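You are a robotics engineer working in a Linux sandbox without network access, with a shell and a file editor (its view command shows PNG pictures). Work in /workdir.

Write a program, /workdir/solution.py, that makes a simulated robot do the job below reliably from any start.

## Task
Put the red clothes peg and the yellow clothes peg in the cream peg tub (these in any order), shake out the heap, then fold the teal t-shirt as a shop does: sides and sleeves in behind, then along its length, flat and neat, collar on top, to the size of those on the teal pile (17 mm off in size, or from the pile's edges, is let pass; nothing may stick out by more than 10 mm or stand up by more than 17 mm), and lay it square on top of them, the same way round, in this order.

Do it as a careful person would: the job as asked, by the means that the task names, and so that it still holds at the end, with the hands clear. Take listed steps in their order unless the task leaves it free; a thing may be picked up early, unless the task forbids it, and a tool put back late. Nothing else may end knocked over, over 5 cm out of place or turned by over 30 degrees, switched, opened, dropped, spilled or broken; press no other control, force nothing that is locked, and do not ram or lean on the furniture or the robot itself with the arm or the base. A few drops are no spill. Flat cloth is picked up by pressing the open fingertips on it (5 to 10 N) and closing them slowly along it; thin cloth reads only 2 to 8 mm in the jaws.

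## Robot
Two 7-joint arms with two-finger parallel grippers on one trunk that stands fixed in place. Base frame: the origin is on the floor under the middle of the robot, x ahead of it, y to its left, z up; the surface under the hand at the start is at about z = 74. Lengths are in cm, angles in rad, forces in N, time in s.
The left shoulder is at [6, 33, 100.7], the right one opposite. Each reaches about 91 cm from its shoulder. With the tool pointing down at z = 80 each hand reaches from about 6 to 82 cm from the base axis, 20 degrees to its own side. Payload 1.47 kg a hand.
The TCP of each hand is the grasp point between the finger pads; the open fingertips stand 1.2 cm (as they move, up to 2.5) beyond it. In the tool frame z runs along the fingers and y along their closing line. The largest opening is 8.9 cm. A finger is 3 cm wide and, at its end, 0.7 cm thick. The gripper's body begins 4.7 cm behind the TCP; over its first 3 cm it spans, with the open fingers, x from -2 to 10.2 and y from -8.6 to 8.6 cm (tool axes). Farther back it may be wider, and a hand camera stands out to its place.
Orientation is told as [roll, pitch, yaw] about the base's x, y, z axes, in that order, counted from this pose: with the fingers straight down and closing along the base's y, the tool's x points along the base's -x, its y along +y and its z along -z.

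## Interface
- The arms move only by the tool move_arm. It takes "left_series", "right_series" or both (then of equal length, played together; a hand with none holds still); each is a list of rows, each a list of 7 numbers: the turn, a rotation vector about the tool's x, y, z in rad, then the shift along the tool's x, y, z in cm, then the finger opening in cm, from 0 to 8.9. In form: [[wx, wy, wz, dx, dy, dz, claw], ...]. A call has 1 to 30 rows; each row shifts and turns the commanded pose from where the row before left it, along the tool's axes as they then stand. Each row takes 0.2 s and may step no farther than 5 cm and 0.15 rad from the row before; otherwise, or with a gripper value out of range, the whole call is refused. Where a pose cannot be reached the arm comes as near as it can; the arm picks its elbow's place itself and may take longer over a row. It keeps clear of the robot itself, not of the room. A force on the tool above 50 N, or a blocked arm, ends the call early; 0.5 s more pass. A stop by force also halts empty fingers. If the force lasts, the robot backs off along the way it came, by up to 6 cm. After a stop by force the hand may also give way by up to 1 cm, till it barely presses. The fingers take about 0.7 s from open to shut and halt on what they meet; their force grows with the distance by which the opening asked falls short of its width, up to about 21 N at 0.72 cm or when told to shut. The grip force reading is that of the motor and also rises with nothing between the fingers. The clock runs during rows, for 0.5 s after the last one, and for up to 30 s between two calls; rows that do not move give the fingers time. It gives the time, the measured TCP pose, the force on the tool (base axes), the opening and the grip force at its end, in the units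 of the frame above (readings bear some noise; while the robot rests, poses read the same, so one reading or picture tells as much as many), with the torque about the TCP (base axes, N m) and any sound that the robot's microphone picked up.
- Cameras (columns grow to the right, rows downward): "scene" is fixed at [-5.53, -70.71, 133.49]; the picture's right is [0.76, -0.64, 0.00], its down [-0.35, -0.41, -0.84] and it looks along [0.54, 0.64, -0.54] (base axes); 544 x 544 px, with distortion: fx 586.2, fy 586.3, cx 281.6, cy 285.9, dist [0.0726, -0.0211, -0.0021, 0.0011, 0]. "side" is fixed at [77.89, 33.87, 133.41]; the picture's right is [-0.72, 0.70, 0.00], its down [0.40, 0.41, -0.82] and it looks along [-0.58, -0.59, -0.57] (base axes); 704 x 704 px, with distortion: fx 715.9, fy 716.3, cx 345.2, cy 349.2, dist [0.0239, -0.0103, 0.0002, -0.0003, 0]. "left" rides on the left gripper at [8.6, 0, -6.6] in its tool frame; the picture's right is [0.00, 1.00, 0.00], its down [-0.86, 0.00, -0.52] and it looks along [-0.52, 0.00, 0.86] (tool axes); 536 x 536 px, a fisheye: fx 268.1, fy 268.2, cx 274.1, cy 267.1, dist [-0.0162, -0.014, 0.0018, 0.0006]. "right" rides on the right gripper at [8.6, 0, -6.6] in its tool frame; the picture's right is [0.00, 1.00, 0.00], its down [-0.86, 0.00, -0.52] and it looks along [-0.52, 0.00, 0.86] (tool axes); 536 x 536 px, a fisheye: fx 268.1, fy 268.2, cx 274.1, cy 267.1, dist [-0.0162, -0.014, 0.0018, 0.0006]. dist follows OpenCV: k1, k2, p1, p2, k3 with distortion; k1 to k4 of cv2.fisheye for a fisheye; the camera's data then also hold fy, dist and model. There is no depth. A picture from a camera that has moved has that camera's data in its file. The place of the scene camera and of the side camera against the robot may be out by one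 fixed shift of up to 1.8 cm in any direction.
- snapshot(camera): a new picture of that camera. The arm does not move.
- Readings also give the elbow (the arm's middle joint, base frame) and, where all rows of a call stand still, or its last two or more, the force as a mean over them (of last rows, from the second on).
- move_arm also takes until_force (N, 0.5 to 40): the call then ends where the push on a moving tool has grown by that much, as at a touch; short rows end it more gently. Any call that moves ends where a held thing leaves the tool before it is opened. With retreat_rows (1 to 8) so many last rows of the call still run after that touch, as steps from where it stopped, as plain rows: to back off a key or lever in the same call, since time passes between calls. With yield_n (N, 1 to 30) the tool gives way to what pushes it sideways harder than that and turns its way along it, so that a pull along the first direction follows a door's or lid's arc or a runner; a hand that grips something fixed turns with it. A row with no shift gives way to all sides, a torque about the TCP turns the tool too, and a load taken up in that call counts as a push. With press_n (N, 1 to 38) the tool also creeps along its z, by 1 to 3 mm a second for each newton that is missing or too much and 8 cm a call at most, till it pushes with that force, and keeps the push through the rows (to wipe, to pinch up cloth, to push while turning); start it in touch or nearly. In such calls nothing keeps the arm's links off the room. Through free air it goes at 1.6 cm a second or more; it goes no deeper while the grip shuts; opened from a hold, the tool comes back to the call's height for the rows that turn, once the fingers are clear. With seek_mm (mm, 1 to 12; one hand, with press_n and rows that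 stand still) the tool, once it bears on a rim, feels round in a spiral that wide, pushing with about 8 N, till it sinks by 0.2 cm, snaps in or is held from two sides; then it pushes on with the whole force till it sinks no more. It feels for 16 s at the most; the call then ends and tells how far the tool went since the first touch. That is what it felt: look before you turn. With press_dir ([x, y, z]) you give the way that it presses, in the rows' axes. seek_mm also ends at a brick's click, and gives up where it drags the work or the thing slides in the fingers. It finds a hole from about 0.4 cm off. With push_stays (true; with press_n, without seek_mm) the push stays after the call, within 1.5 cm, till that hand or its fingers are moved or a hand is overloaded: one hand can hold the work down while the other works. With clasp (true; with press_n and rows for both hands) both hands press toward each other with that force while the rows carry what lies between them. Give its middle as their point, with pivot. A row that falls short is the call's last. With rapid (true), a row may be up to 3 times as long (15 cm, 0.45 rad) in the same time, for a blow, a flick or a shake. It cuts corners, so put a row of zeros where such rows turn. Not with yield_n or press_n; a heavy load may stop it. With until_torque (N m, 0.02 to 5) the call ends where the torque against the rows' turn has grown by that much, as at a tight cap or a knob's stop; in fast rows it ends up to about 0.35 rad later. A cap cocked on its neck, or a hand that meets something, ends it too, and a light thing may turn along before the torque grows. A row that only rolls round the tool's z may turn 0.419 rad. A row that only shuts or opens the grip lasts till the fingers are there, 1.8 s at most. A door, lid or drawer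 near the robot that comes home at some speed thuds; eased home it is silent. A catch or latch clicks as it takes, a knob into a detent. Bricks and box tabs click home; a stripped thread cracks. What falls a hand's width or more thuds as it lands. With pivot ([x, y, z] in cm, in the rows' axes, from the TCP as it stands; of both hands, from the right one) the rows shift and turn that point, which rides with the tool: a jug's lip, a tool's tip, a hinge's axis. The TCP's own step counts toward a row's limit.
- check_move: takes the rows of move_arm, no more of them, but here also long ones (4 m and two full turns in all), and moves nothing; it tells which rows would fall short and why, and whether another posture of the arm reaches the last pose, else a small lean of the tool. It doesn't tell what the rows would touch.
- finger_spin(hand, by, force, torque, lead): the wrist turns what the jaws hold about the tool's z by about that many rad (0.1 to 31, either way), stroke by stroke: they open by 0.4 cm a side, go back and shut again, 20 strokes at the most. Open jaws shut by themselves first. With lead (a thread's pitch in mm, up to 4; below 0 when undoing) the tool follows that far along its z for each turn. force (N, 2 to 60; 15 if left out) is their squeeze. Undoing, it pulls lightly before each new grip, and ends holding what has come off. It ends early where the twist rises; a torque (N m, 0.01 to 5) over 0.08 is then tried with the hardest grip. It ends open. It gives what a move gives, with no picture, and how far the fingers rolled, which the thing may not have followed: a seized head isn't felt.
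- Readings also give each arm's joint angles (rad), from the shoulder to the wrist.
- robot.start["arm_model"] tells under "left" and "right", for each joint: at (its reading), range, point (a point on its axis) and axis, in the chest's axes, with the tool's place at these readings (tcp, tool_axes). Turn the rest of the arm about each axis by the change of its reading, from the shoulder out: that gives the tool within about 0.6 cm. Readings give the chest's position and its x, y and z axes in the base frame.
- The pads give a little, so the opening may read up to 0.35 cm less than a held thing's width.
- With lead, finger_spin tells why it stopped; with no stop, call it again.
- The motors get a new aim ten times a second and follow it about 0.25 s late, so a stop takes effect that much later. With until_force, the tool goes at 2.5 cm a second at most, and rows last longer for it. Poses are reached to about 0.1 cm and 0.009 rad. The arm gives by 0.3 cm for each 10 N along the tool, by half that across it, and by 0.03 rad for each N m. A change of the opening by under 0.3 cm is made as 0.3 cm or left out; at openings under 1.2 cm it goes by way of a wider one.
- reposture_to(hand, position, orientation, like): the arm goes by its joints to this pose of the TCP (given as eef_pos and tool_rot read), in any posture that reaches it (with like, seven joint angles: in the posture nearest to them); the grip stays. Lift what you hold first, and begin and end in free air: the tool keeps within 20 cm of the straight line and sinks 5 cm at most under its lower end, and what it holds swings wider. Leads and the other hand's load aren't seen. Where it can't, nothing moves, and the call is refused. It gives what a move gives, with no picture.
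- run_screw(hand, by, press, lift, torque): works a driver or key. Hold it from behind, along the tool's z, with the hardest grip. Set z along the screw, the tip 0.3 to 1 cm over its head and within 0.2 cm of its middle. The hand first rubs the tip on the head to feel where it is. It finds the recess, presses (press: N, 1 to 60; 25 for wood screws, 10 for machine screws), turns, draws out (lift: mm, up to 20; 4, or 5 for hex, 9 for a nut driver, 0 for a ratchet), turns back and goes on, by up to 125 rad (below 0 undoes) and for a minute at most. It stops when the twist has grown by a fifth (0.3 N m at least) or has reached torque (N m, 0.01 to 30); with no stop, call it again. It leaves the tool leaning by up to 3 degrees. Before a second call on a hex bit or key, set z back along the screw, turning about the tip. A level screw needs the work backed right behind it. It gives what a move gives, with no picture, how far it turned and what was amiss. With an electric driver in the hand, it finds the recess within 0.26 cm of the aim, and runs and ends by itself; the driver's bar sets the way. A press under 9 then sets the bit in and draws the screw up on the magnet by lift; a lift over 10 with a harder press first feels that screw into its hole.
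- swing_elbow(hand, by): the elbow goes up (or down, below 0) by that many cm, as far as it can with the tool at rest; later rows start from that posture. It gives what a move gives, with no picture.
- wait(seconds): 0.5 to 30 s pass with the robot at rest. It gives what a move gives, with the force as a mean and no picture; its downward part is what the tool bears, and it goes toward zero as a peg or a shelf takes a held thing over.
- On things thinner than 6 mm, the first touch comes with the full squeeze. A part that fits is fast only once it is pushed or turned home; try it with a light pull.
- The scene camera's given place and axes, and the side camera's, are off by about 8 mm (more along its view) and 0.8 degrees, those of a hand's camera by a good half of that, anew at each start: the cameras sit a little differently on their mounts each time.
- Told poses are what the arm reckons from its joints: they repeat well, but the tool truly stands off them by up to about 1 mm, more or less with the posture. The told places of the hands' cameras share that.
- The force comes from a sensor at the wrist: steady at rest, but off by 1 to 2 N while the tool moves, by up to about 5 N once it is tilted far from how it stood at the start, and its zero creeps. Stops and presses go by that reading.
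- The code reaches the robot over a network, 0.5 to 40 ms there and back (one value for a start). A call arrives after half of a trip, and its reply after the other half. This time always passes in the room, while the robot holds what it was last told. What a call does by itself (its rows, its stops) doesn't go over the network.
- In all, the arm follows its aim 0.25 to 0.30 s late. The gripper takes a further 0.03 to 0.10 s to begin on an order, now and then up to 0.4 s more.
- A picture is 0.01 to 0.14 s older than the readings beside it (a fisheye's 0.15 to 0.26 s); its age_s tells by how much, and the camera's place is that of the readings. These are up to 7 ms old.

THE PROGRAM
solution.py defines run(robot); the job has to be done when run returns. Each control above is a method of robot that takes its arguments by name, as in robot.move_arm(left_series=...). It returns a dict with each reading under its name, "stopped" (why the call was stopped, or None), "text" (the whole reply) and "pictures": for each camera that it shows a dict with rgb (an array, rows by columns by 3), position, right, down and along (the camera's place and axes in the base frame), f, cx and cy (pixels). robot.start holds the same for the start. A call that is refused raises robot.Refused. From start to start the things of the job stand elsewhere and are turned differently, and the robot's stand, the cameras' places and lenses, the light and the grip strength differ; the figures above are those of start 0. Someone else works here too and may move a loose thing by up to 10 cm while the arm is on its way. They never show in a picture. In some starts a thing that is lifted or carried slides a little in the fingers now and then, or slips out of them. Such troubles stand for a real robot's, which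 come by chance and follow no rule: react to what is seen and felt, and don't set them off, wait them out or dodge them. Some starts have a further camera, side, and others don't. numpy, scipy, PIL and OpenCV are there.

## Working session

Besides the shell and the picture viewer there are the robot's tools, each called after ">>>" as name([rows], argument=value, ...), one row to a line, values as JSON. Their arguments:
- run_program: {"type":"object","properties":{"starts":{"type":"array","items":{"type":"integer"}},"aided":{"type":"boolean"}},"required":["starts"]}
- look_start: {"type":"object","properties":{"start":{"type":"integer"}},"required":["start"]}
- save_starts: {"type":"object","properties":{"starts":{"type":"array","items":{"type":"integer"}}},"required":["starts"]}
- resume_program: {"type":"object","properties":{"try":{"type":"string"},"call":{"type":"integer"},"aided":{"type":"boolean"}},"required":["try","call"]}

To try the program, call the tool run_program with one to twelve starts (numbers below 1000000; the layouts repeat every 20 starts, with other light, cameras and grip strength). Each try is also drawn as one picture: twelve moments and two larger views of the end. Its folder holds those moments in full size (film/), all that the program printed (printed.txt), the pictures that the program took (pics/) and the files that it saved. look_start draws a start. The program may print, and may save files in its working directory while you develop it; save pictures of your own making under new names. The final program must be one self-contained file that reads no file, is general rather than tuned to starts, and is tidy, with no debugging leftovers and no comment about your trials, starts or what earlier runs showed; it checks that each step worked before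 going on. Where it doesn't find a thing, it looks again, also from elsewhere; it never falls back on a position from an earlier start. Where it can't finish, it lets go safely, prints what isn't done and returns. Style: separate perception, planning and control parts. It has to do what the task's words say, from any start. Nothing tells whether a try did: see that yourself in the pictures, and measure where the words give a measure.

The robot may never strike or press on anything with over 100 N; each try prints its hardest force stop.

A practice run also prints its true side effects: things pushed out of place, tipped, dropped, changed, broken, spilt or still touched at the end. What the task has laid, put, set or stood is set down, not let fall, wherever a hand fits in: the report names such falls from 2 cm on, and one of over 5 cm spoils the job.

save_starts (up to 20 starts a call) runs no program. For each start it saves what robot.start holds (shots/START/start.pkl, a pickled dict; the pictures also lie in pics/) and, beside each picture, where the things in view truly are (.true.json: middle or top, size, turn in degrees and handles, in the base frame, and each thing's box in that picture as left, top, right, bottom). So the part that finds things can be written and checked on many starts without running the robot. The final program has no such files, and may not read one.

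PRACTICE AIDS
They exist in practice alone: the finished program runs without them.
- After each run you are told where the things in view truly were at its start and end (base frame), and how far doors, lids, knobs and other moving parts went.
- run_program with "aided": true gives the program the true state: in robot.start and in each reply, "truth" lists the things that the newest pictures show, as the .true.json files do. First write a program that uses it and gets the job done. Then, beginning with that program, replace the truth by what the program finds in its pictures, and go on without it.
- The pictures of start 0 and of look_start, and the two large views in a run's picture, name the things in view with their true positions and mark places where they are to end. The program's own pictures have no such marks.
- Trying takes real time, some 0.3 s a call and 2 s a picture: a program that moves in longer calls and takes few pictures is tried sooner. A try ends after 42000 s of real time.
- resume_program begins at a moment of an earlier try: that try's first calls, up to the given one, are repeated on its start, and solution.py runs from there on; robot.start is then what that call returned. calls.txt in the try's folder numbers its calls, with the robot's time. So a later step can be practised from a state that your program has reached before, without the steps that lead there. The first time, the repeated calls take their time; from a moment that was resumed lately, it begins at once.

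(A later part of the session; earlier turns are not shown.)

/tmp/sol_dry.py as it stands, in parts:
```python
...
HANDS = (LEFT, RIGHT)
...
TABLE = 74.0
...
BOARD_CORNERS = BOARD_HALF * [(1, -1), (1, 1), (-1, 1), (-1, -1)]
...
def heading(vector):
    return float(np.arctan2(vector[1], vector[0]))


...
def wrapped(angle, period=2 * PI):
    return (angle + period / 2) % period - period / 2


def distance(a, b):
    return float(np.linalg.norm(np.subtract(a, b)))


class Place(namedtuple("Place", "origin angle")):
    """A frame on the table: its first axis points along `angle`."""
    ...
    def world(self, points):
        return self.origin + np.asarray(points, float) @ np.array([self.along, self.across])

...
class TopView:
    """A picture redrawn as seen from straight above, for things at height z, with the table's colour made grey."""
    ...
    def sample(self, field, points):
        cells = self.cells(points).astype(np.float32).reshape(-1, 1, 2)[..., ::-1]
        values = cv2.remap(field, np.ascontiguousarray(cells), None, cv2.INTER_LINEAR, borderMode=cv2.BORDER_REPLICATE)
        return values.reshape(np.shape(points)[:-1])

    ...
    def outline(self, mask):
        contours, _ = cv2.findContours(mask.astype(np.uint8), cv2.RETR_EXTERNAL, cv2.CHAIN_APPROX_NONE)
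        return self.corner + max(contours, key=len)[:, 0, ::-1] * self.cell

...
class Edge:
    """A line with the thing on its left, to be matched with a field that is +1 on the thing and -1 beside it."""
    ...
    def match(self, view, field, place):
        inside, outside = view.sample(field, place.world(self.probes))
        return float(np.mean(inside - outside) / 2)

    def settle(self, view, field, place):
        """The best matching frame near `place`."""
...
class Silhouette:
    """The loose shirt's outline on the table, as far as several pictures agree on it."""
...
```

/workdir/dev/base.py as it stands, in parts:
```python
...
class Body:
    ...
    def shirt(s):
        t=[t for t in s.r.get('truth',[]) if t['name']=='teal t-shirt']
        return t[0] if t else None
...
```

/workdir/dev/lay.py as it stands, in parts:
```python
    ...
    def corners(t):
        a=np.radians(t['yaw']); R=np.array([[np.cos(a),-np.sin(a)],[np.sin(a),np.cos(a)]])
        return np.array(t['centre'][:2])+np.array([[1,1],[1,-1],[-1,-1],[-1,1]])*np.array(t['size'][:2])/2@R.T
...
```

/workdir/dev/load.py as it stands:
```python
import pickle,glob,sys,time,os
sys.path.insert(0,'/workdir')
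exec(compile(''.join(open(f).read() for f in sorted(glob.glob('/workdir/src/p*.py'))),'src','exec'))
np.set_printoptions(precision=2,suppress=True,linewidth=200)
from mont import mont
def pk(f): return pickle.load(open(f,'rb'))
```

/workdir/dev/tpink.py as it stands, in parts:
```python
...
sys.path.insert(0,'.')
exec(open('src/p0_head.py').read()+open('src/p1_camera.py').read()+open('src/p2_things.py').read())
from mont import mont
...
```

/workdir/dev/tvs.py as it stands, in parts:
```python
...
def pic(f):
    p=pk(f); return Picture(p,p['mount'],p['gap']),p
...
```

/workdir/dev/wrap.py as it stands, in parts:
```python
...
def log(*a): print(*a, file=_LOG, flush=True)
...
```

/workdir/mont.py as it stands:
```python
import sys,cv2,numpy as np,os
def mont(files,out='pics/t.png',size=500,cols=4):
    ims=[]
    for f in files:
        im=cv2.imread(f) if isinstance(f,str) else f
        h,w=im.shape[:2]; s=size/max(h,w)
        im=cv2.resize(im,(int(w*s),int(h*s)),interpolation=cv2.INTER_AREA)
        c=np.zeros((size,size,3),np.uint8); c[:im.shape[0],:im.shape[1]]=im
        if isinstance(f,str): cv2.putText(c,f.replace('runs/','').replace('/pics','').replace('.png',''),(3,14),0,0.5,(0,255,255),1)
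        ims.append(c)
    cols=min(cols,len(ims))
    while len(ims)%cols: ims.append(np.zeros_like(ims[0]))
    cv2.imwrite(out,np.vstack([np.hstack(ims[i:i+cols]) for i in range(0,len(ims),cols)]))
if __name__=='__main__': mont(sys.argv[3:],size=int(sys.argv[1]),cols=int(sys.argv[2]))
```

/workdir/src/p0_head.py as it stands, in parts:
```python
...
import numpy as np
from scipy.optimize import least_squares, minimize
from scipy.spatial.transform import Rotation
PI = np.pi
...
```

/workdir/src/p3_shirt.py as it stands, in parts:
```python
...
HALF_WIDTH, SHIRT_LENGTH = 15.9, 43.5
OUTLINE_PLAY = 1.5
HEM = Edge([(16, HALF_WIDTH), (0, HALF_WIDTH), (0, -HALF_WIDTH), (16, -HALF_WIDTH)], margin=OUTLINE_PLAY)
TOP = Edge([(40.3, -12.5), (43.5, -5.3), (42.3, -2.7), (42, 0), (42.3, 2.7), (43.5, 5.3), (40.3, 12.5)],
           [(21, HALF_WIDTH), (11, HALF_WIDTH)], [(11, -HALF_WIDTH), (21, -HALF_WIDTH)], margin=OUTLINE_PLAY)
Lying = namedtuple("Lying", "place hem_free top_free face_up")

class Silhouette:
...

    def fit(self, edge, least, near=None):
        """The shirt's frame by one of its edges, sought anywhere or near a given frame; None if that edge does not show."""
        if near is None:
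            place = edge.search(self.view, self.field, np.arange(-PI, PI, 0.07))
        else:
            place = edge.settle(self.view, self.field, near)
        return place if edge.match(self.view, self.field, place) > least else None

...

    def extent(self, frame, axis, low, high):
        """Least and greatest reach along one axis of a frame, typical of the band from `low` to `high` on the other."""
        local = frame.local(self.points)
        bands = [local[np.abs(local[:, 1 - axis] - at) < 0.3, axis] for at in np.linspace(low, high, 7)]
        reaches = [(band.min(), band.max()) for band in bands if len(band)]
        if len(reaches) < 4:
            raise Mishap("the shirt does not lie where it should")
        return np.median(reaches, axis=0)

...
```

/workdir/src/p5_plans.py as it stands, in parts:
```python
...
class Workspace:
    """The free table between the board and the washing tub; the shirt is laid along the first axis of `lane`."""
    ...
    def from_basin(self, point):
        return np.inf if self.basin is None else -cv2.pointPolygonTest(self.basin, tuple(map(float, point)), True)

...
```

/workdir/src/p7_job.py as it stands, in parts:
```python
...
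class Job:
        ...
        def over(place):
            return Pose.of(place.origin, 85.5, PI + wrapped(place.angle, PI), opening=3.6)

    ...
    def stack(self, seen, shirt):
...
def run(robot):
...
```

View /workdir/pics/a.png

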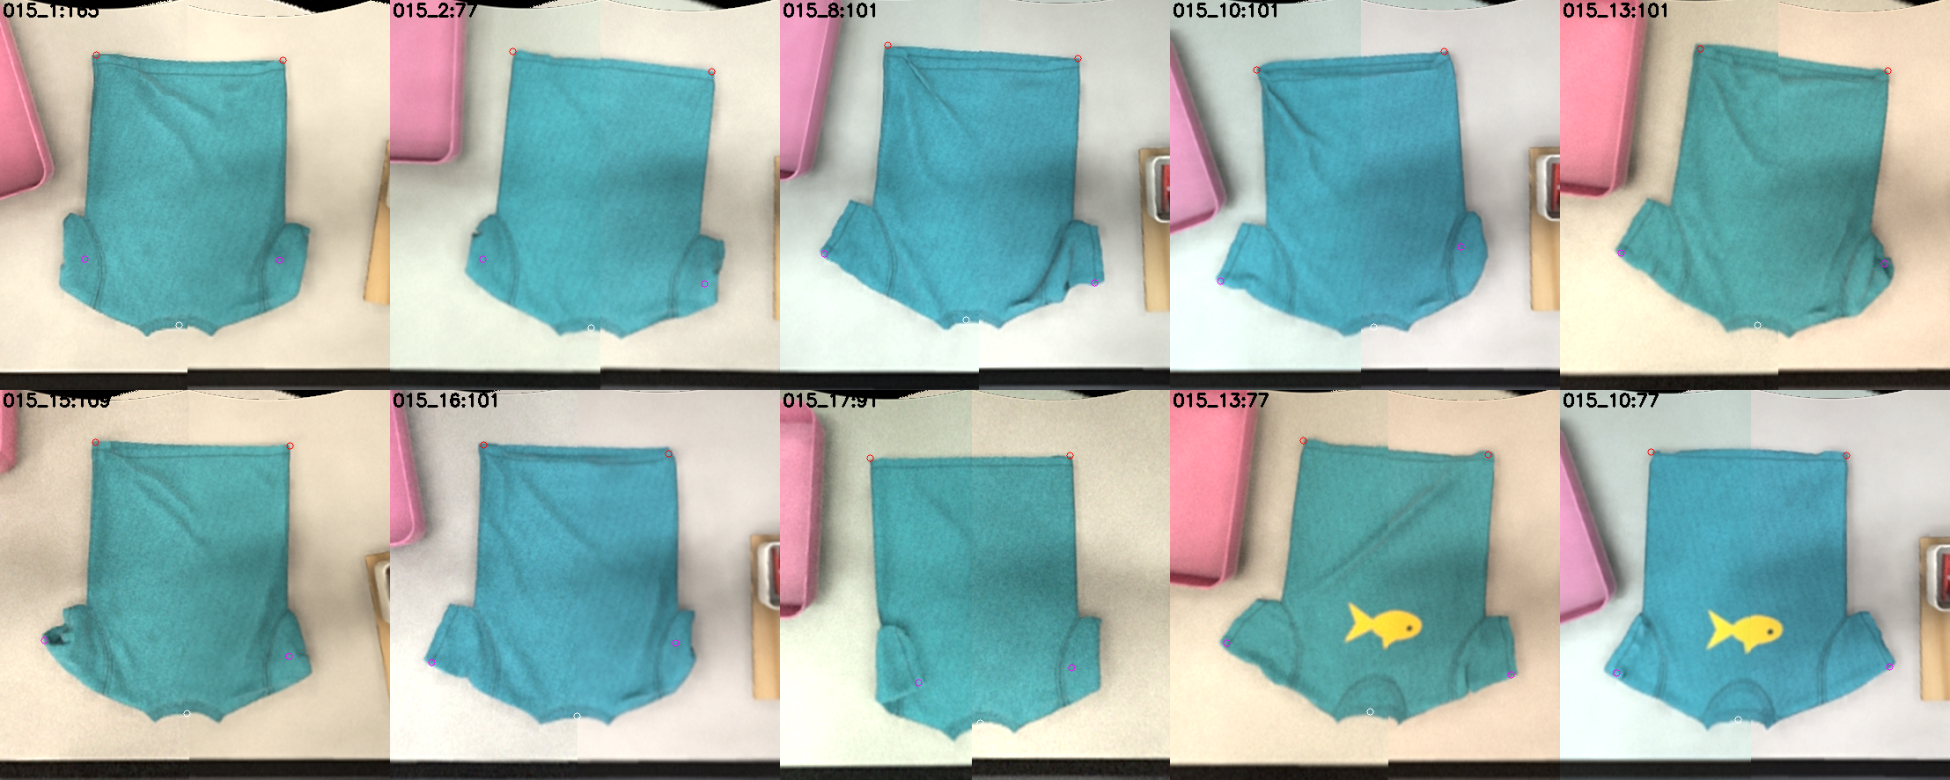

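View /workdir/pics/t.png

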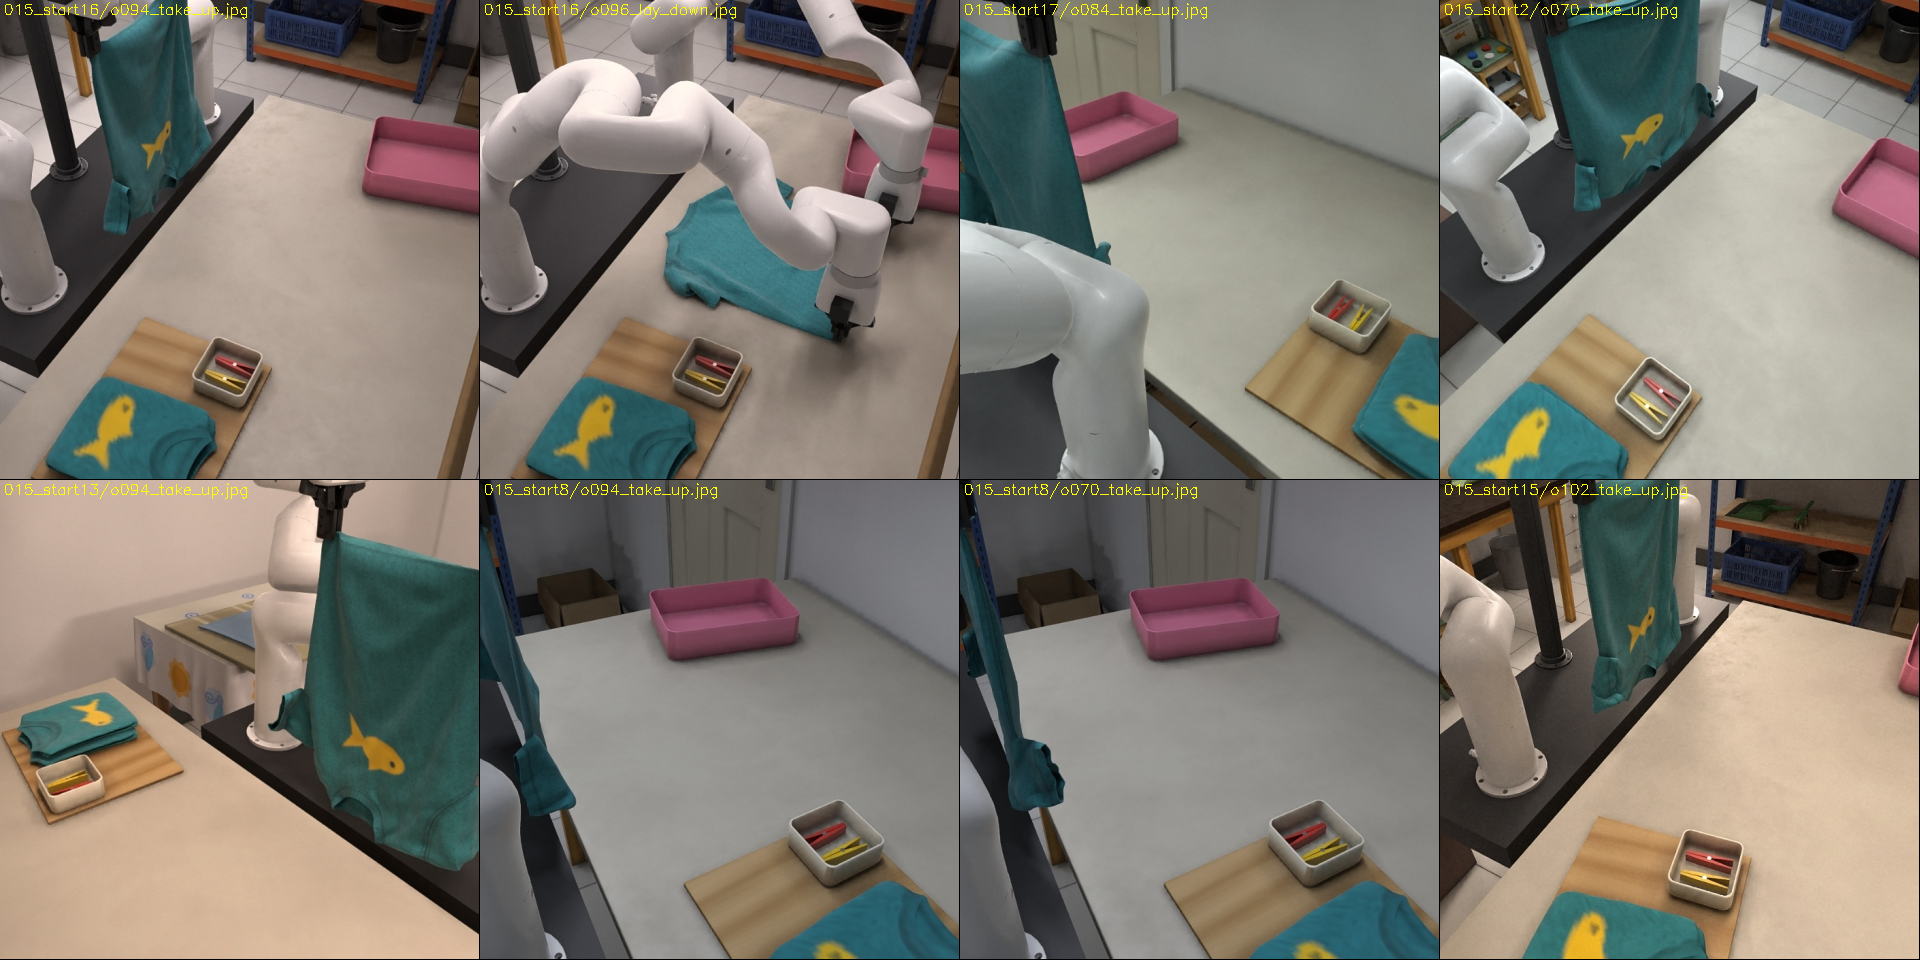

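```bash
cd /workdir
cat > dev/sils.py <<'E'
"""sils.py run... : cache silhouettes of all looks"""
exec(open('/workdir/dev/tvs.py').read().split("if __name__")[0])
def looks(run):
    for f in sorted(glob.glob(f'runs/{run}_start*/v*_right.pkl')):
        p=pk(f)
        if 'look_at_shirt' not in p['where']: continue
        n=int(f.split('/v')[-1][:3]); d=os.path.dirname(f)
        t=[t for t in p.get('truth') or [] if t['name']=='teal t-shirt']
        yield d,n,p['where'],(t[0] if t else None)
def sil(d,n):
    L,_=pic(f'{d}/v{n-1:03d}_left.pkl'); R,p=pic(f'{d}/v{n:03d}_right.pkl')
    return Silhouette([L,R],Place(*p['board']))
E
cat > dev/them.py <<'E'
exec(open('/workdir/dev/sils.py').read())
from multiprocessing import Pool
def stitch(s,a,b):
    line=Place(a,heading(b-a)); n=distance(a,b)
    u,v=np.meshgrid(np.arange(3.5,n-3.5,.25),np.arange(-2,5,.1),indexing='ij')
    g=line.world(np.stack([u,v],-1))
    depth=s.view.sample(s.field,g)
    edge=v[0][np.argmax(depth>0,1)]
    edge=np.polyval(np.polyfit(u[:,0],edge,3),u[:,0])
    u2,v2=np.meshgrid(u[:,0],np.arange(.4,3.6,.1),indexing='ij')
    g=line.world(np.stack([u2,v2+edge[:,None]],-1))
    out=[]
    for view in s.views:
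        im=np.log(view.sample(view.rgb[...,1:].mean(-1),g)+1e-3)
        im=cv2.blur(im,(1,13))
        r=np.minimum(im[:,:-8],im[:,8:])-im[:,4:-4]
        out.append(r)
    r=np.mean(out,0)
    return np.median(r[:,2:14].max(1)), np.median(r[:,2:14].argmax(1))*.1+1.0, np.median(r[:,14:].max(1))
def cands(s):
    o=s.outline
    poly=cv2.approxPolyDP(o.astype(np.float32),1.3,True)[:,0].astype(float)
    if cv2.contourArea(poly.astype(np.float32),True)<0: poly=poly[::-1]
    out=[]
    for k in range(len(poly)):
        p,a,b,q=(poly[(k+j)%len(poly)] for j in (-1,0,1,2))
        t=[wrapped(heading(b-a)-heading(a-p)),wrapped(heading(q-b)-heading(b-a))]
        if 24<distance(a,b)<36: out.append((a,b,t,stitch(s,a,b)))
    return out
_init=Silhouette.__init__
def job(it):
    d,n,w,t=it; s=sil(d,n)
    s.views=[TopView(pic(f'{d}/v{n-1+k:03d}_{h}.pkl')[0],TABLE+.4,(12,84),(-42,42)) for k,h in enumerate(HANDS)]
    hem=np.array(t['own_corners'])[:2,:2]; r=[]
    for a,b,turn,sc in cands(s):
        e=min(max(distance(a,hem[0]),distance(b,hem[1])),max(distance(a,hem[1]),distance(b,hem[0])))
        r.append((d[-7:],n,e,distance(a,b),*turn,*sc))
    return r,(d[-7:],n,distance(*hem))
its=[it for it in looks('015') if 'fold_over' not in it[2] and 'stack' not in it[2] and it[3]]
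with Pool(8) as P: res=P.map(job,its)
rows=sum([r for r,_ in res],[])
print('TRUE'); 
for r in sorted([r for r in rows if r[2]<3],key=lambda r:r[6])[:22]: print(r[0],r[1],np.round(r[2:6],1),np.round(r[6:],3))
print(len([r for r in rows if r[2]<3]))
print('FALSE')
for r in sorted([r for r in rows if r[2]>=3],key=lambda r:-r[6])[:22]: print(r[0],r[1],np.round(r[2:6],1),np.round(r[6:],3))
print('missed',[(a,n,round(l)) for r,(a,n,l) in res if l>26 and not any(x[2]<3 for x in r)])
E
nproc; sed -i 's/np.set_printoptions(precision=2/np.set_printoptions(precision=3/' dev/load.py; time python dev/them.py
```

```text
2
TRUE
_start6 143 [ 1.2 26.5  1.4  1.5] [-0.011  1.1   -0.009]
_start6 135 [ 0.9 26.7  1.4  1.5] [-0.004  1.1   -0.011]
start15 79 [ 0.9 28.8  1.6  1.6] [-0.003  1.1    0.064]
_start6 209 [ 2.7 30.8  1.7  1.3] [-0.001  2.    -0.001]
start13 77 [ 0.7 29.6  1.6  1.5] [-0.   1.1 -0. ]
start13 89 [ 0.4 30.3  1.5  1.5] [ 0.001  1.05  -0.005]
start13 101 [ 0.4 29.9  1.6  1.5] [ 0.002  1.3   -0.013]
start13 113 [ 0.5 29.6  1.6  1.5] [ 0.005  1.7   -0.004]
start17 79 [ 2.1 29.3  1.7  1.6] [ 0.008  1.2   -0.003]
_start3 91 [ 1.3 28.1  1.2  1.6] [0.009 1.5   0.006]
_start3 155 [ 1.5 28.2  1.6  1. ] [0.009 2.    0.005]
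start10 89 [ 0.6 30.3  1.6  1.4] [ 0.011  1.8   -0.008]
_start3 99 [ 0.8 28.1  1.2  1.6] [0.012 1.1   0.003]
start15 97 [ 0.4 31.5  1.6  1.5] [ 0.016  1.6   -0.001]
start15 121 [ 0.3 30.9  1.6  1.6] [ 0.017  1.2   -0.002]
_start0 151 [ 1.8 29.5  1.6  1.5] [ 0.024  1.9   -0.009]
_start1 153 [ 0.6 30.3  1.5  1.5] [ 0.025  1.6   -0.004]
_start2 65 [ 0.5 30.8  1.5  1.5] [ 0.027  1.1   -0.008]
_start1 89 [ 0.6 31.1  1.6  1.5] [ 0.028  1.4   -0.001]
_start6 89 [ 0.7 30.3  1.6  1.5] [ 0.031  2.    -0.007]
_start8 89 [ 0.6 30.2  1.6  1.5] [ 0.032  1.1   -0.   ]
_start2 77 [ 0.9 31.1  1.5  1.6] [0.032 1.1   0.001]
58
FALSE
_start6 103 [ 3.2 27.3  0.8  1.8] [0.052 1.2   0.018]
_start2 107 [ 4.8 24.6  1.5  1.6] [ 0.035  1.2   -0.003]
_start0 103 [ 3.2 27.5  0.7  1.8] [0.033 1.2   0.019]
_start1 101 [ 3.3 25.5 -0.6  1.1] [0.025 2.    0.01 ]
_start6 175 [26.1 24.8  1.9 -0.3] [0.019 1.4   0.058]
_start1 177 [31.  24.5  1.6 -1.2] [ 0.012  1.5   -0.013]
start17 103 [31.4 25.3  1.6 -1.2] [ 0.011  1.3   -0.009]
_start0 151 [27.7 25.5  1.5 -0.4] [ 0.009  1.15  -0.017]
start10 113 [31.1 25.4  1.6 -1.7] [ 0.008  1.8   -0.022]
start16 101 [29.8 25.2  1.6 -1.4] [ 0.008  1.5   -0.016]
start15 97 [31.7 24.7 -1.6  1.6] [ 0.008  1.4   -0.013]
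_start1 165 [29.9 24.6  1.5 -1.1] [ 0.008  1.5   -0.015]
_start1 89 [31.4 25.1  1.5 -1.5] [0.007 1.3   0.002]
_start3 183 [17.5 24.5  2.5 -0.4] [ 0.006  2.    -0.007]
start15 91 [31.7 24.7 -1.6  1.6] [ 0.006  1.6   -0.01 ]
_start0 89 [30.9 25.4  1.6 -1.5] [ 0.006  1.3   -0.004]
_start8 101 [30.4 24.8  1.6 -1.5] [ 0.006  1.8   -0.005]
start16 113 [30.4 25.1  1.6 -1.3] [ 0.006  1.6   -0.012]
_start2 77 [30.9 25.6  1.6 -0.6] [ 0.006  1.5   -0.003]
_start8 113 [31.7 24.5  1.6 -1.6] [ 0.006  1.5   -0.005]
_start3 183 [ 4.5 24.6 -1.1  2.5] [ 0.006  1.2   -0.013]
start15 121 [31.2 24.3  1.6 -1.1] [ 0.006  1.6   -0.02 ]
missed [('_start0', 103, 29), ('_start0', 183, 30), ('_start0', 189, 30), ('_start1', 65, 31), ('_start1', 101, 28), ('_start1', 115, 28), ('_start1', 129, 27), ('start18', 79, 29), ('start18', 165, 29), ('_start2', 155, 26), ('_start2', 171, 29), ('_start2', 177, 29), ('_start2', 193, 30), ('_start2', 199, 30), ('_start3', 107, 27), ('_start3', 123, 28), ('_start3', 167, 28), ('_start3', 183, 29), ('_start6', 103, 28), ('_start6', 159, 28), ('_start6', 191, 32), ('_start6', 203, 31)]
real	0m13.708s
user	0m20.876s
sys	0m5.063s
```

```bash
cd /workdir && python dev/tvs.py 280 7 015:0:103,183 015:1:65,101,115,129 015:18:79,165,153 015:2:155,171,193 015:3:107,123,155,167,183 015:6:159,191,203,209
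```

```text
(no output)
```

View /workdir/pics/t.png

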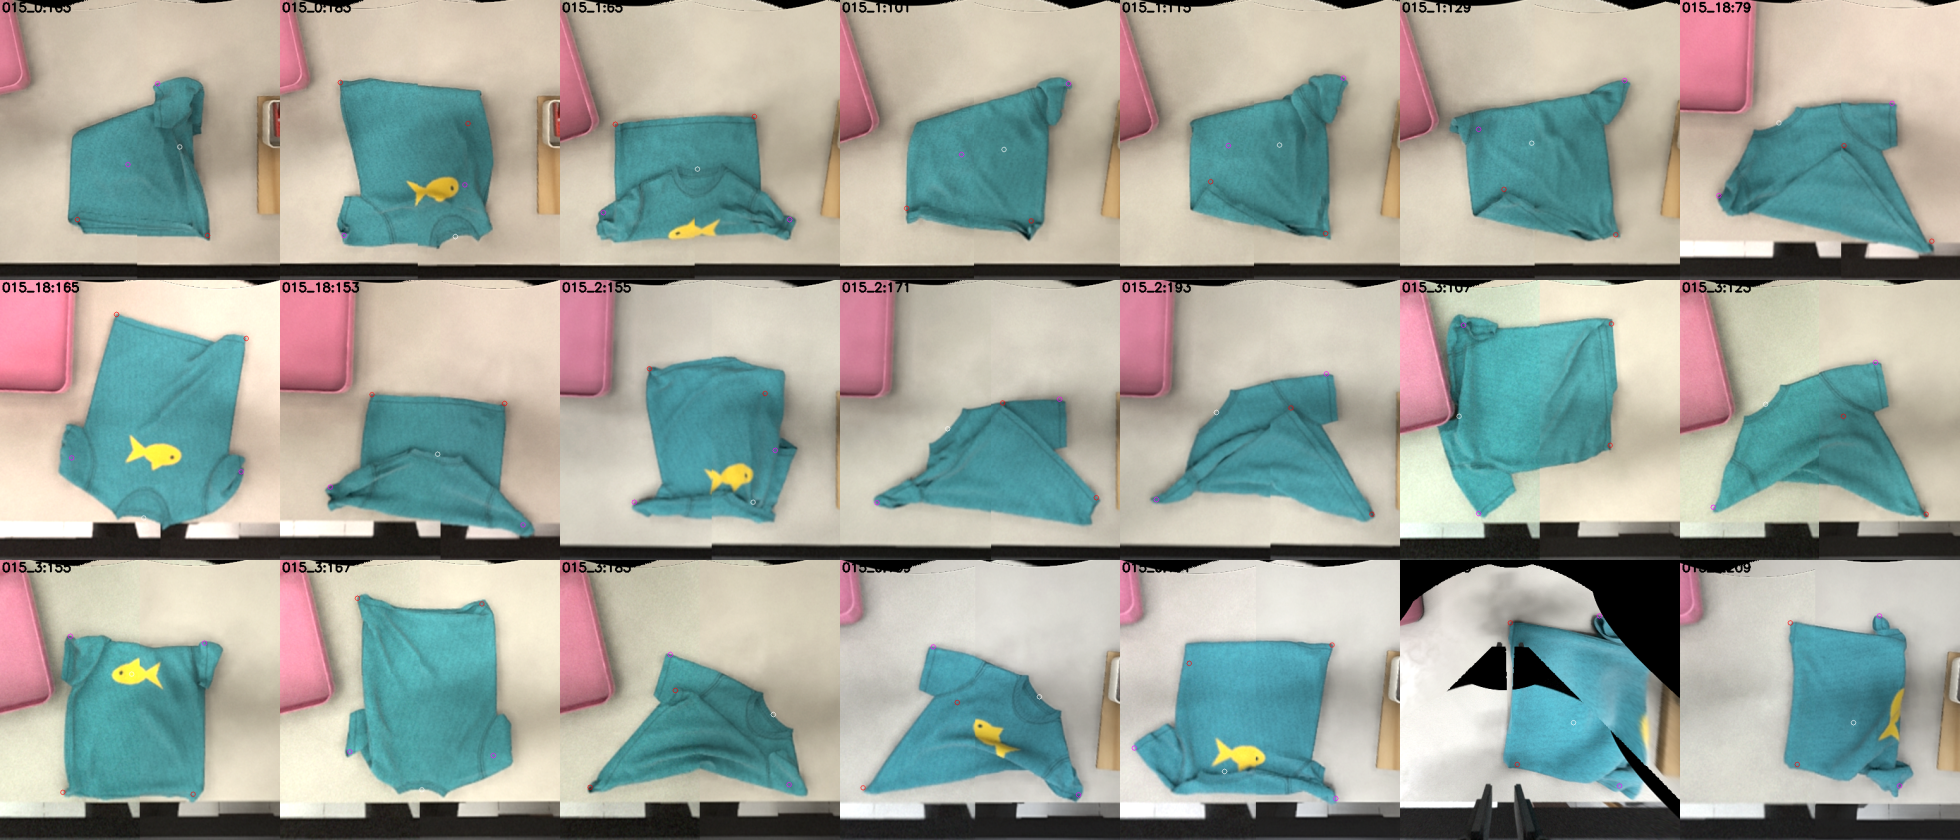

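```bash
cd /workdir && cp -r src src_015 && python - <<'E'
import re
s=open('src/p3_shirt.py').read()
a=s.index("HEM = Edge("); b=s.index("TOP = Edge(")
s=s[:a]+s[b:]
s=s.replace('''Lying = namedtuple("Lying", "place hem_free top_free face_up")''','''Lying = namedtuple("Lying", "place hem flat face_up")''')
a=s.index("    def fit(self"); b=s.index("    def extent(")
s=s[:a]+'''    def corners(self, arm=26):
        """Indices of the outline's sharp outward turns, judged over `arm` points to each side."""
        ahead = np.roll(self.outline, -arm, 0) - self.outline
        directions = np.arctan2(ahead[:, 1], ahead[:, 0])
        turns = wrapped(directions - np.roll(directions, arm))
        return np.flatnonzero((turns > 0.7) & (turns == maximum_filter1d(turns, arm, mode="wrap")))

    def hem(self, arm=50):
        """The hem's ends: square corners a shirt's width apart on a straight edge. None if there are none."""
        found = []
        for i, j in itertools.permutations(self.corners(), 2):
            ends, last = self.outline[[i, j]], (j - i) % len(self.outline)
            local = Place(ends[0], heading(ends[1] - ends[0])).local(np.roll(self.outline, -i, 0))
            length, bow = local[last, 0], np.abs(local[:last, 1]).max()
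            if 26 < length < 34.5 and bow < 2.5:
                slants = [abs(heading(side) - PI / 2) for side in (local[-arm], local[(last + arm) % len(local)] - local[last])]
                if max(slants) < 0.7:
                    found.append((abs(length - 2 * HALF_WIDTH) / 4 + bow / 2 + sum(slants), ends))
        return min(found, key=lambda item: item[0])[1] if found else None

    def lying(self):
        """How the shirt lies; None while its hem is not free."""
        hem = self.hem()
        if hem is None:
            return None
        by_hem = Place(hem.mean(0), heading(hem[1] - hem[0]) + PI / 2)
        by_top = TOP.settle(self.view, self.field, by_hem)
        print_area = len(self.printed) * self.view.cell ** 2
        if TOP.match(self.view, self.field, by_top) > 0.78 and distance(by_hem.origin, by_top.origin) < 2.5:
            place = Place(by_hem.origin, heading(by_top.world([SHIRT_LENGTH, 0]) - by_hem.origin))
            return Lying(place, hem, True, print_area > 10)
        return Lying(by_hem, hem, False, print_area > 4 and self.heavier_side_of_print(by_hem) > 0)

    def heavier_side_of_print(self, shirt):
        """The fish's head is on the left of the shirt's axis if the shirt is on its back, even with its top turned over."""
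        across = shirt.local(self.printed)[:, 1]
        return across.mean() - (across.min() + across.max()) / 2

'''+s[b:]
open('src/p3_shirt.py','w').write(s)
s=open('src/p0_head.py').read()
s=s.replace("from scipy.optimize","from scipy.ndimage import maximum_filter1d\nfrom scipy.optimize")
open('src/p0_head.py','w').write(s)
E
cat > dev/them.py <<'E'
exec(open('/workdir/dev/sils.py').read())
from multiprocessing import Pool
def job(it):
    d,n,w,t=it; s=sil(d,n); l=s.lying()
    oc=np.array(t['own_corners'])[:,:2]; hem=oc[:2]
    o=f"{d.split('start')[1]}:{n} "
    if l is None: return o+'-'
    a,b=l.hem; e0,e1=max(distance(a,hem[0]),distance(b,hem[1])),max(distance(a,hem[1]),distance(b,hem[0]))
    bt=TOP.settle(s.view,s.field,Place(l.hem.mean(0),heading(b-a)+PI/2))
    return o+f"e{min(e0,e1):.1f} L{distance(a,b):.1f} {'FLAT' if l.flat else ''}{TOP.match(s.view,s.field,bt):.2f} up={int(l.face_up)}/{int(e0>e1)} {len(s.printed)*.0225:.0f} {s.heavier_side_of_print(l.place) if len(s.printed) else 0:.2f}"+(' <<<' if l.face_up!=(e0>e1) else '')
its=[it for r in sys.argv[1:] for it in looks(r) if 'fold_over' not in it[2] and 'stack' not in it[2] and it[3]]
with Pool(2) as P: res=P.map(job,its)
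print('\n'.join(r for r in res if not r.endswith('-'))); print(*[r[:-2] for r in res if r.endswith('-')])
s=sil(*its[0][:2]); print(cv2.contourArea(s.outline.astype(np.float32),True))
E
python dev/them.py 015
```

```text
0:65 e0.3 L30.6 0.41 up=0/1 20 -0.09 <<<
0:77 e0.5 L30.6 0.38 up=0/1 0 0.00 <<<
0:89 e1.0 L30.3 FLAT0.87 up=1/0 40 0.11 <<<
0:103 e1.9 L31.1 0.54 up=0/1 0 0.00 <<<
0:151 e1.8 L29.1 0.29 up=1/0 24 0.63 <<<
0:167 e1.7 L28.4 0.63 up=0/1 0 0.00 <<<
0:183 e7.7 L30.8 0.72 up=1/0 43 0.34 <<<
0:189 e7.6 L31.0 0.72 up=1/0 41 0.48 <<<
1:65 e0.3 L30.6 0.40 up=0/1 29 -0.18 <<<
1:77 e0.3 L30.8 0.40 up=0/1 0 0.00 <<<
1:89 e0.6 L31.1 FLAT0.91 up=1/0 38 0.18 <<<
1:101 e3.3 L27.8 0.35 up=0/1 0 0.00 <<<
1:115 e7.1 L31.3 0.40 up=0/1 0 0.00 <<<
1:129 e8.6 L32.5 0.36 up=0/1 0 0.00 <<<
1:141 e0.3 L29.9 0.38 up=0/1 0 0.00 <<<
1:153 e0.6 L30.3 0.38 up=1/0 12 0.40 <<<
1:165 e0.4 L29.6 FLAT0.90 up=0/1 0 0.00 <<<
1:177 e0.4 L31.1 FLAT0.92 up=0/1 0 0.00 <<<
10:65 e0.5 L30.9 0.41 up=1/0 10 0.36 <<<
10:77 e0.6 L30.2 FLAT0.89 up=1/0 40 0.22 <<<
10:89 e0.6 L30.3 0.38 up=1/0 11 0.48 <<<
10:101 e0.5 L30.1 FLAT0.85 up=0/1 0 0.00 <<<
10:113 e0.4 L30.8 FLAT0.91 up=0/1 0 0.00 <<<
10:179 e31.2 L31.6 0.31 up=1/0 29 0.72 <<<
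13:65 e0.6 L30.2 0.39 up=0/0 2 -1.59
13:77 e0.7 L29.6 FLAT0.88 up=1/0 41 0.19 <<<
13:89 e0.4 L30.3 0.39 up=1/0 8 1.22 <<<
13:101 e0.4 L29.9 FLAT0.88 up=0/1 0 0.00 <<<
13:113 e0.5 L29.4 FLAT0.83 up=0/1 0 0.00 <<<
15:65 e0.5 L29.6 0.40 up=0/1 27 -0.05 <<<
15:79 e0.9 L29.0 0.31 up=0/0 32 -0.97
15:91 e0.5 L31.5 0.91 up=1/0 44 0.37 <<<
15:97 e0.4 L31.5 0.88 up=1/0 40 0.32 <<<
15:109 e0.4 L30.9 FLAT0.89 up=0/1 0 0.00 <<<
15:121 e0.3 L30.9 FLAT0.89 up=0/1 0 0.00 <<<
16:65 e0.4 L31.1 0.67 up=1/0 14 0.73 <<<
16:77 e0.7 L30.8 FLAT0.91 up=1/0 39 0.25 <<<
16:89 e0.5 L30.8 0.38 up=0/0 1 -1.20
16:101 e0.4 L30.2 FLAT0.87 up=0/1 0 0.00 <<<
16:113 e0.6 L30.8 FLAT0.90 up=0/1 0 0.00 <<<
17:65 e0.5 L30.5 0.40 up=0/1 27 -0.19 <<<
17:79 e1.4 L29.7 0.37 up=0/0 25 -0.56
17:91 e1.1 L30.6 FLAT0.94 up=0/1 0 0.00 <<<
17:103 e0.2 L31.4 FLAT0.93 up=0/1 0 0.00 <<<
18:63 e27.1 L27.9 0.23 up=0/1 0 0.00 <<<
18:123 e25.3 L29.0 0.11 up=0/0 0 0.00
18:153 e0.5 L29.5 0.37 up=0/0 0 0.00
18:177 e0.4 L30.7 FLAT0.93 up=1/0 40 0.23 <<<
2:65 e0.5 L30.7 0.40 up=0/1 12 -0.80 <<<
2:77 e0.9 L31.1 FLAT0.89 up=0/1 0 0.00 <<<
2:89 e0.7 L31.4 FLAT0.86 up=0/1 0 0.00 <<<
2:123 e2.3 L28.4 0.38 up=0/1 0 0.00 <<<
3:65 e0.5 L30.8 0.40 up=1/0 16 0.60 <<<
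3:79 e1.5 L28.4 0.27 up=0/1 0 0.00 <<<
3:91 e1.3 L28.1 0.40 up=0/1 0 0.00 <<<
3:99 e0.7 L27.8 0.60 up=0/1 0 0.00 <<<
3:107 e0.8 L28.1 0.38 up=0/1 0 0.00 <<<
3:139 e31.6 L33.0 0.20 up=1/0 42 0.07 <<<
3:155 e34.3 L33.8 0.36 up=0/1 42 -0.13 <<<
3:167 e0.9 L27.9 0.75 up=0/1 0 0.00 <<<
6:65 e0.5 L30.5 0.41 up=0/1 26 -0.21 <<<
6:77 e0.6 L30.9 0.41 up=0/1 0 0.00 <<<
6:89 e0.7 L30.3 FLAT0.90 up=1/0 38 0.17 <<<
6:103 e3.2 L27.3 0.47 up=0/1 0 0.00 <<<
6:135 e0.9 L26.7 0.78 up=1/0 43 0.25 <<<
6:143 e1.2 L26.2 0.75 up=1/0 42 0.26 <<<
6:191 e4.3 L32.0 0.82 up=1/0 41 0.19 <<<
6:203 e30.8 L30.1 0.64 up=0/0 1 -0.05
6:209 e2.7 L30.5 0.41 up=0/0 19 -0.73
8:65 e0.3 L30.0 0.39 up=1/0 7 0.50 <<<
8:77 e0.8 L30.0 FLAT0.89 up=1/0 38 0.19 <<<
8:89 e0.6 L30.3 0.35 up=0/0 3 -0.15
8:101 e0.4 L30.2 FLAT0.82 up=0/1 0 0.00 <<<
8:113 e0.5 L31.7 FLAT0.88 up=0/1 0 0.00 <<<
0:49 0:119 0:135 1:49 10:49 10:143 10:163 10:199 10:215 13:49 15:49 16:49 17:49 18:49 18:79 18:93 18:109 18:137 18:165 2:49 2:107 2:139 2:155 2:171 2:177 2:193 2:199 3:49 3:123 3:183 3:199 6:49 6:119 6:159 6:175 8:49
261.1237541538476
```

```bash
cd /workdir && python - <<'E'
s=open('src/p3_shirt.py').read()
a=s.index("    def hem(self"); b=s.index("    def extent(")
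s=s[:a]+'''    def hem(self, arm=50):
        """The hem's ends: square corners a shirt's width apart on a straight edge. None if there are none."""
        found = []
        for i, j in itertools.permutations(self.corners(), 2):
            ends, last = self.outline[[i, j]], (j - i) % len(self.outline)
            local = Place(ends[0], heading(ends[1] - ends[0])).local(np.roll(self.outline, -i, 0))
            length, bow = local[last, 0], np.abs(local[:last, 1]).max()
            if 26 < length < 34.5 and bow < 3.2 and self.print_fits(frame_of_hem(ends)):
                slants = [abs(heading(side) - PI / 2) for side in (local[-arm], local[(last + arm) % len(local)] - local[last])]
                if max(slants) < 0.7:
                    found.append((abs(length - 2 * HALF_WIDTH) / 4 + bow / 2 + sum(slants), ends))
        return min(found, key=lambda item: item[0])[1] if found else None

    def print_area(self, chosen=slice(None)):
        return len(self.printed[chosen]) * self.view.cell ** 2

    def print_fits(self, shirt):
        return self.print_area() < 10 or distance(shirt.local(self.printed.mean(0)), PRINT_AT) < 11

    def lying(self):
        """How the shirt lies; None while its hem is not free."""
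        hem = self.hem()
        if hem is None:
            return None
        by_hem = frame_of_hem(hem)
        by_top = TOP.settle(self.view, self.field, by_hem)
        if TOP.match(self.view, self.field, by_top) > 0.78 and distance(by_hem.origin, by_top.origin) < 2.5:
            place = Place(by_hem.origin, heading(by_top.world([SHIRT_LENGTH, 0]) - by_hem.origin))
            return Lying(place, hem, True, self.print_area() > 10)
        return Lying(by_hem, hem, False, self.fish_faces_left(by_hem))

    def fish_faces_left(self, shirt):
        """True of a shirt on its back, also with its top turned over: the printed fish's body is left of the axis."""
        across = shirt.local(self.printed)[:, 1]
        return self.print_area(np.abs(across - 2.6) < 1.5) > self.print_area(np.abs(across + 2.6) < 1.5)

'''+s[b:]
s=s.replace('''Lying = namedtuple("Lying", "place hem flat face_up")
''','''Lying = namedtuple("Lying", "place hem flat face_up")


def frame_of_hem(ends):
    return Place(ends.mean(0), heading(ends[1] - ends[0]) + PI / 2)
''').replace("OUTLINE_PLAY = 1.5","PRINT_AT = (27.0, 0.0)\nOUTLINE_PLAY = 1.5")
open('src/p3_shirt.py','w').write(s)
s=open('dev/them.py').read()
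s=s.replace("{s.heavier_side_of_print(l.place) if len(s.printed) else 0:.2f}","{[round(s.print_area(abs(l.place.local(s.printed)[:,1]-c)<1.5),1) for c in (2.6,-2.6)]}").replace("e0>e1","e0<e1")
open('dev/them.py','w').write(s)
E
python dev/them.py 015 | grep -v FLAT
```

```text
0:65 e0.3 L30.6 0.41 up=0/0 20 [4.3, 5.7]
0:77 e0.5 L30.6 0.38 up=0/0 0 [0.0, 0.0]
0:103 e1.9 L31.1 0.54 up=0/0 0 [0.0, 0.0]
0:151 e1.8 L29.1 0.29 up=1/1 24 [10.0, 4.3]
0:167 e1.7 L28.4 0.63 up=0/0 0 [0.0, 0.0]
0:183 e7.7 L30.8 0.72 up=1/1 43 [9.2, 0.0]
0:189 e7.6 L31.0 0.72 up=1/1 41 [8.3, 0.0]
1:65 e0.3 L30.6 0.40 up=0/0 29 [5.9, 8.2]
1:77 e0.3 L30.8 0.40 up=0/0 0 [0.0, 0.0]
1:101 e3.3 L27.8 0.35 up=0/0 0 [0.0, 0.0]
1:115 e7.1 L31.3 0.40 up=0/0 0 [0.0, 0.0]
1:129 e8.6 L32.5 0.36 up=0/0 0 [0.0, 0.0]
1:141 e0.3 L29.9 0.38 up=0/0 0 [0.0, 0.0]
1:153 e0.6 L30.3 0.38 up=1/1 12 [4.6, 1.2]
10:65 e0.5 L30.9 0.41 up=1/1 10 [3.5, 0.6]
10:89 e0.6 L30.3 0.38 up=1/1 11 [3.4, 1.6]
10:179 e31.2 L32.6 0.26 up=0/0 29 [6.0, 13.5]
13:65 e0.6 L30.2 0.39 up=1/1 2 [0.5, 0.1]
13:89 e0.4 L30.3 0.39 up=1/1 8 [4.6, 0.7]
15:65 e0.5 L29.6 0.40 up=0/0 27 [5.2, 7.9]
15:79 e0.9 L29.0 0.31 up=0/1 32 [7.6, 11.1] <<<
15:91 e0.5 L31.5 0.91 up=1/1 44 [14.2, 7.9]
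15:97 e0.4 L31.5 0.88 up=1/1 40 [12.8, 7.1]
16:65 e0.4 L31.1 0.67 up=1/1 14 [4.9, 1.6]
16:89 e0.5 L30.8 0.38 up=1/1 1 [0.3, 0.1]
17:65 e0.5 L30.5 0.40 up=0/0 27 [5.4, 8.5]
17:79 e1.4 L29.7 0.37 up=0/1 25 [7.4, 8.8] <<<
18:63 e27.1 L27.9 0.23 up=0/0 0 [0.0, 0.0]
18:123 e25.3 L29.0 0.11 up=0/1 0 [0.0, 0.0] <<<
18:153 e0.5 L29.5 0.37 up=0/1 0 [0.0, 0.0] <<<
2:65 e0.5 L30.7 0.40 up=0/0 12 [0.8, 4.5]
2:123 e2.3 L28.4 0.38 up=0/0 0 [0.0, 0.0]
2:155 e6.0 L29.6 0.30 up=1/1 41 [10.2, 0.0]
3:65 e0.5 L30.8 0.40 up=1/1 16 [5.3, 2.0]
3:79 e1.5 L28.4 0.27 up=0/0 0 [0.0, 0.0]
3:91 e1.3 L28.1 0.40 up=0/0 0 [0.0, 0.0]
3:99 e0.7 L27.8 0.60 up=0/0 0 [0.0, 0.0]
3:107 e0.8 L28.1 0.38 up=0/0 0 [0.0, 0.0]
3:139 e4.3 L27.4 0.73 up=0/1 42 [0.5, 13.8] <<<
3:155 e1.5 L28.1 0.74 up=1/1 42 [12.7, 8.0]
3:167 e0.9 L27.9 0.75 up=0/0 0 [0.0, 0.0]
3:199 e30.4 L29.7 0.59 up=0/0 0 [0.0, 0.0]
6:65 e0.5 L30.5 0.41 up=0/0 26 [4.9, 7.8]
6:77 e0.6 L30.9 0.41 up=0/0 0 [0.0, 0.0]
6:103 e3.2 L27.3 0.47 up=0/0 0 [0.0, 0.0]
6:135 e0.9 L26.7 0.78 up=1/1 43 [14.5, 10.9]
6:143 e1.2 L26.2 0.75 up=1/1 42 [13.9, 10.5]
6:175 e43.4 L28.7 0.72 up=0/1 0 [0.0, 0.0] <<<
6:191 e4.3 L32.0 0.82 up=0/1 41 [0.8, 14.1] <<<
6:203 e30.8 L30.1 0.64 up=0/1 1 [0.0, 0.0] <<<
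6:209 e2.7 L30.5 0.41 up=0/1 19 [0.6, 5.2] <<<
8:65 e0.3 L30.0 0.39 up=1/1 7 [2.7, 0.1]
8:89 e0.6 L30.3 0.35 up=1/1 3 [1.0, 0.0]
0:49 0:119 0:135 1:49 10:49 10:143 10:163 10:199 10:215 13:49 15:49 16:49 17:49 18:49 18:79 18:93 18:109 18:137 2:49 2:107 2:139 2:171 2:177 2:193 2:199 3:49 3:123 3:183 6:49 6:119 6:159 8:49
261.1237541538476
```

```bash
cd /workdir && cat > /tmp/l.py <<'E'
import json,glob,numpy as np
exec(open('/workdir/dev/load.py').read())
for n in range(20):
    T={}
    for f in glob.glob(f'shots/{n}/pics/*.true.json'):
        j=json.load(open(f)); j=j if isinstance(j,list) else j.get('things',j)
        for t in j: T[t['name']]=t
    b=T['plywood shirt board']; p=[t for k,t in T.items() if 'pink' in k]
    board=Place(np.array(b['centre'][:2]),np.radians(b['yaw']+90))
    if p and 'centre' in p[0]:
        p=p[0]; c=Place(np.array(p['centre'][:2]),np.radians(p['yaw'])).world(np.array(p['size'][:2])/2*[(1,1),(1,-1),(-1,-1),(-1,1)])
    else: c=np.empty((0,2))
    w=Workspace(board,c)
    free=[y for y in np.arange(-5,30,.5) if w.from_basin((61,y))>0]
    print(n,'board left',board.world(BOARD_CORNERS)[:,1].max().round(1),'lane25',w.lane.world([25,0]).round(1),'lane47',w.lane.world([47,0]).round(1),round(w.lane.angle,2),'basin y at 61:',max(free),'corner',c[c[:,1].argsort()[:2]].round(0).tolist())
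E
python /tmp/l.py
```

```text
0 board left -28.9 lane25 [25. -2.] lane47 [47. -2.] 0.0 basin y at 61: 29.5 corner []
1 board left -29.7 lane25 [25. -2.] lane47 [47. -2.] 0.0 basin y at 61: 29.5 corner []
2 board left -32.9 lane25 [25. -2.] lane47 [47. -2.] 0.0 basin y at 61: 29.5 corner []
3 board left -37.4 lane25 [25. -2.] lane47 [47. -2.] 0.0 basin y at 61: 29.5 corner []
4 board left -30.9 lane25 [25. -2.] lane47 [47. -2.] 0.0 basin y at 61: 29.5 corner []
5 board left -29.5 lane25 [25. -2.] lane47 [47. -2.] 0.0 basin y at 61: 29.5 corner []
6 board left -28.7 lane25 [25. -2.] lane47 [47. -2.] 0.0 basin y at 61: 29.5 corner []
7 board left -30.3 lane25 [25. -2.] lane47 [47. -2.] 0.0 basin y at 61: 29.5 corner []
8 board left -29.0 lane25 [25. -2.] lane47 [47. -2.] 0.0 basin y at 61: 29.5 corner []
9 board left -28.0 lane25 [25. -2.] lane47 [47. -2.] 0.0 basin y at 61: 29.5 corner []
10 board left -29.1 lane25 [25. -2.] lane47 [47. -2.] 0.0 basin y at 61: 29.5 corner []
11 board left -35.3 lane25 [25. -2.] lane47 [47. -2.] 0.0 basin y at 61: 29.5 corner []
12 board left -35.0 lane25 [25. -2.] lane47 [47. -2.] 0.0 basin y at 61: 29.5 corner []
13 board left -34.7 lane25 [25.  -3.3] lane47 [46.9 -5.7] -0.11 basin y at 61: 15.5 corner [[76.0, 13.0], [47.0, 18.0]]
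14 board left -29.0 lane25 [25. -2.] lane47 [47. -2.] 0.0 basin y at 61: 29.5 corner []
15 board left -30.0 lane25 [25. -2.] lane47 [47. -2.] 0.0 basin y at 61: 29.5 corner []
16 board left -29.3 lane25 [25. -2.] lane47 [47. -2.] 0.0 basin y at 61: 29.5 corner []
17 board left -35.8 lane25 [25. -2.] lane47 [47. -2.] 0.0 basin y at 61: 21.0 corner [[73.0, 20.0], [44.0, 22.0]]
18 board left -39.9 lane25 [25. -2.] lane47 [47. -2.] 0.0 basin y at 61: 29.5 corner []
19 board left -30.7 lane25 [25. -2.] lane47 [47. -2.] 0.0 basin y at 61: 29.5 corner []
```

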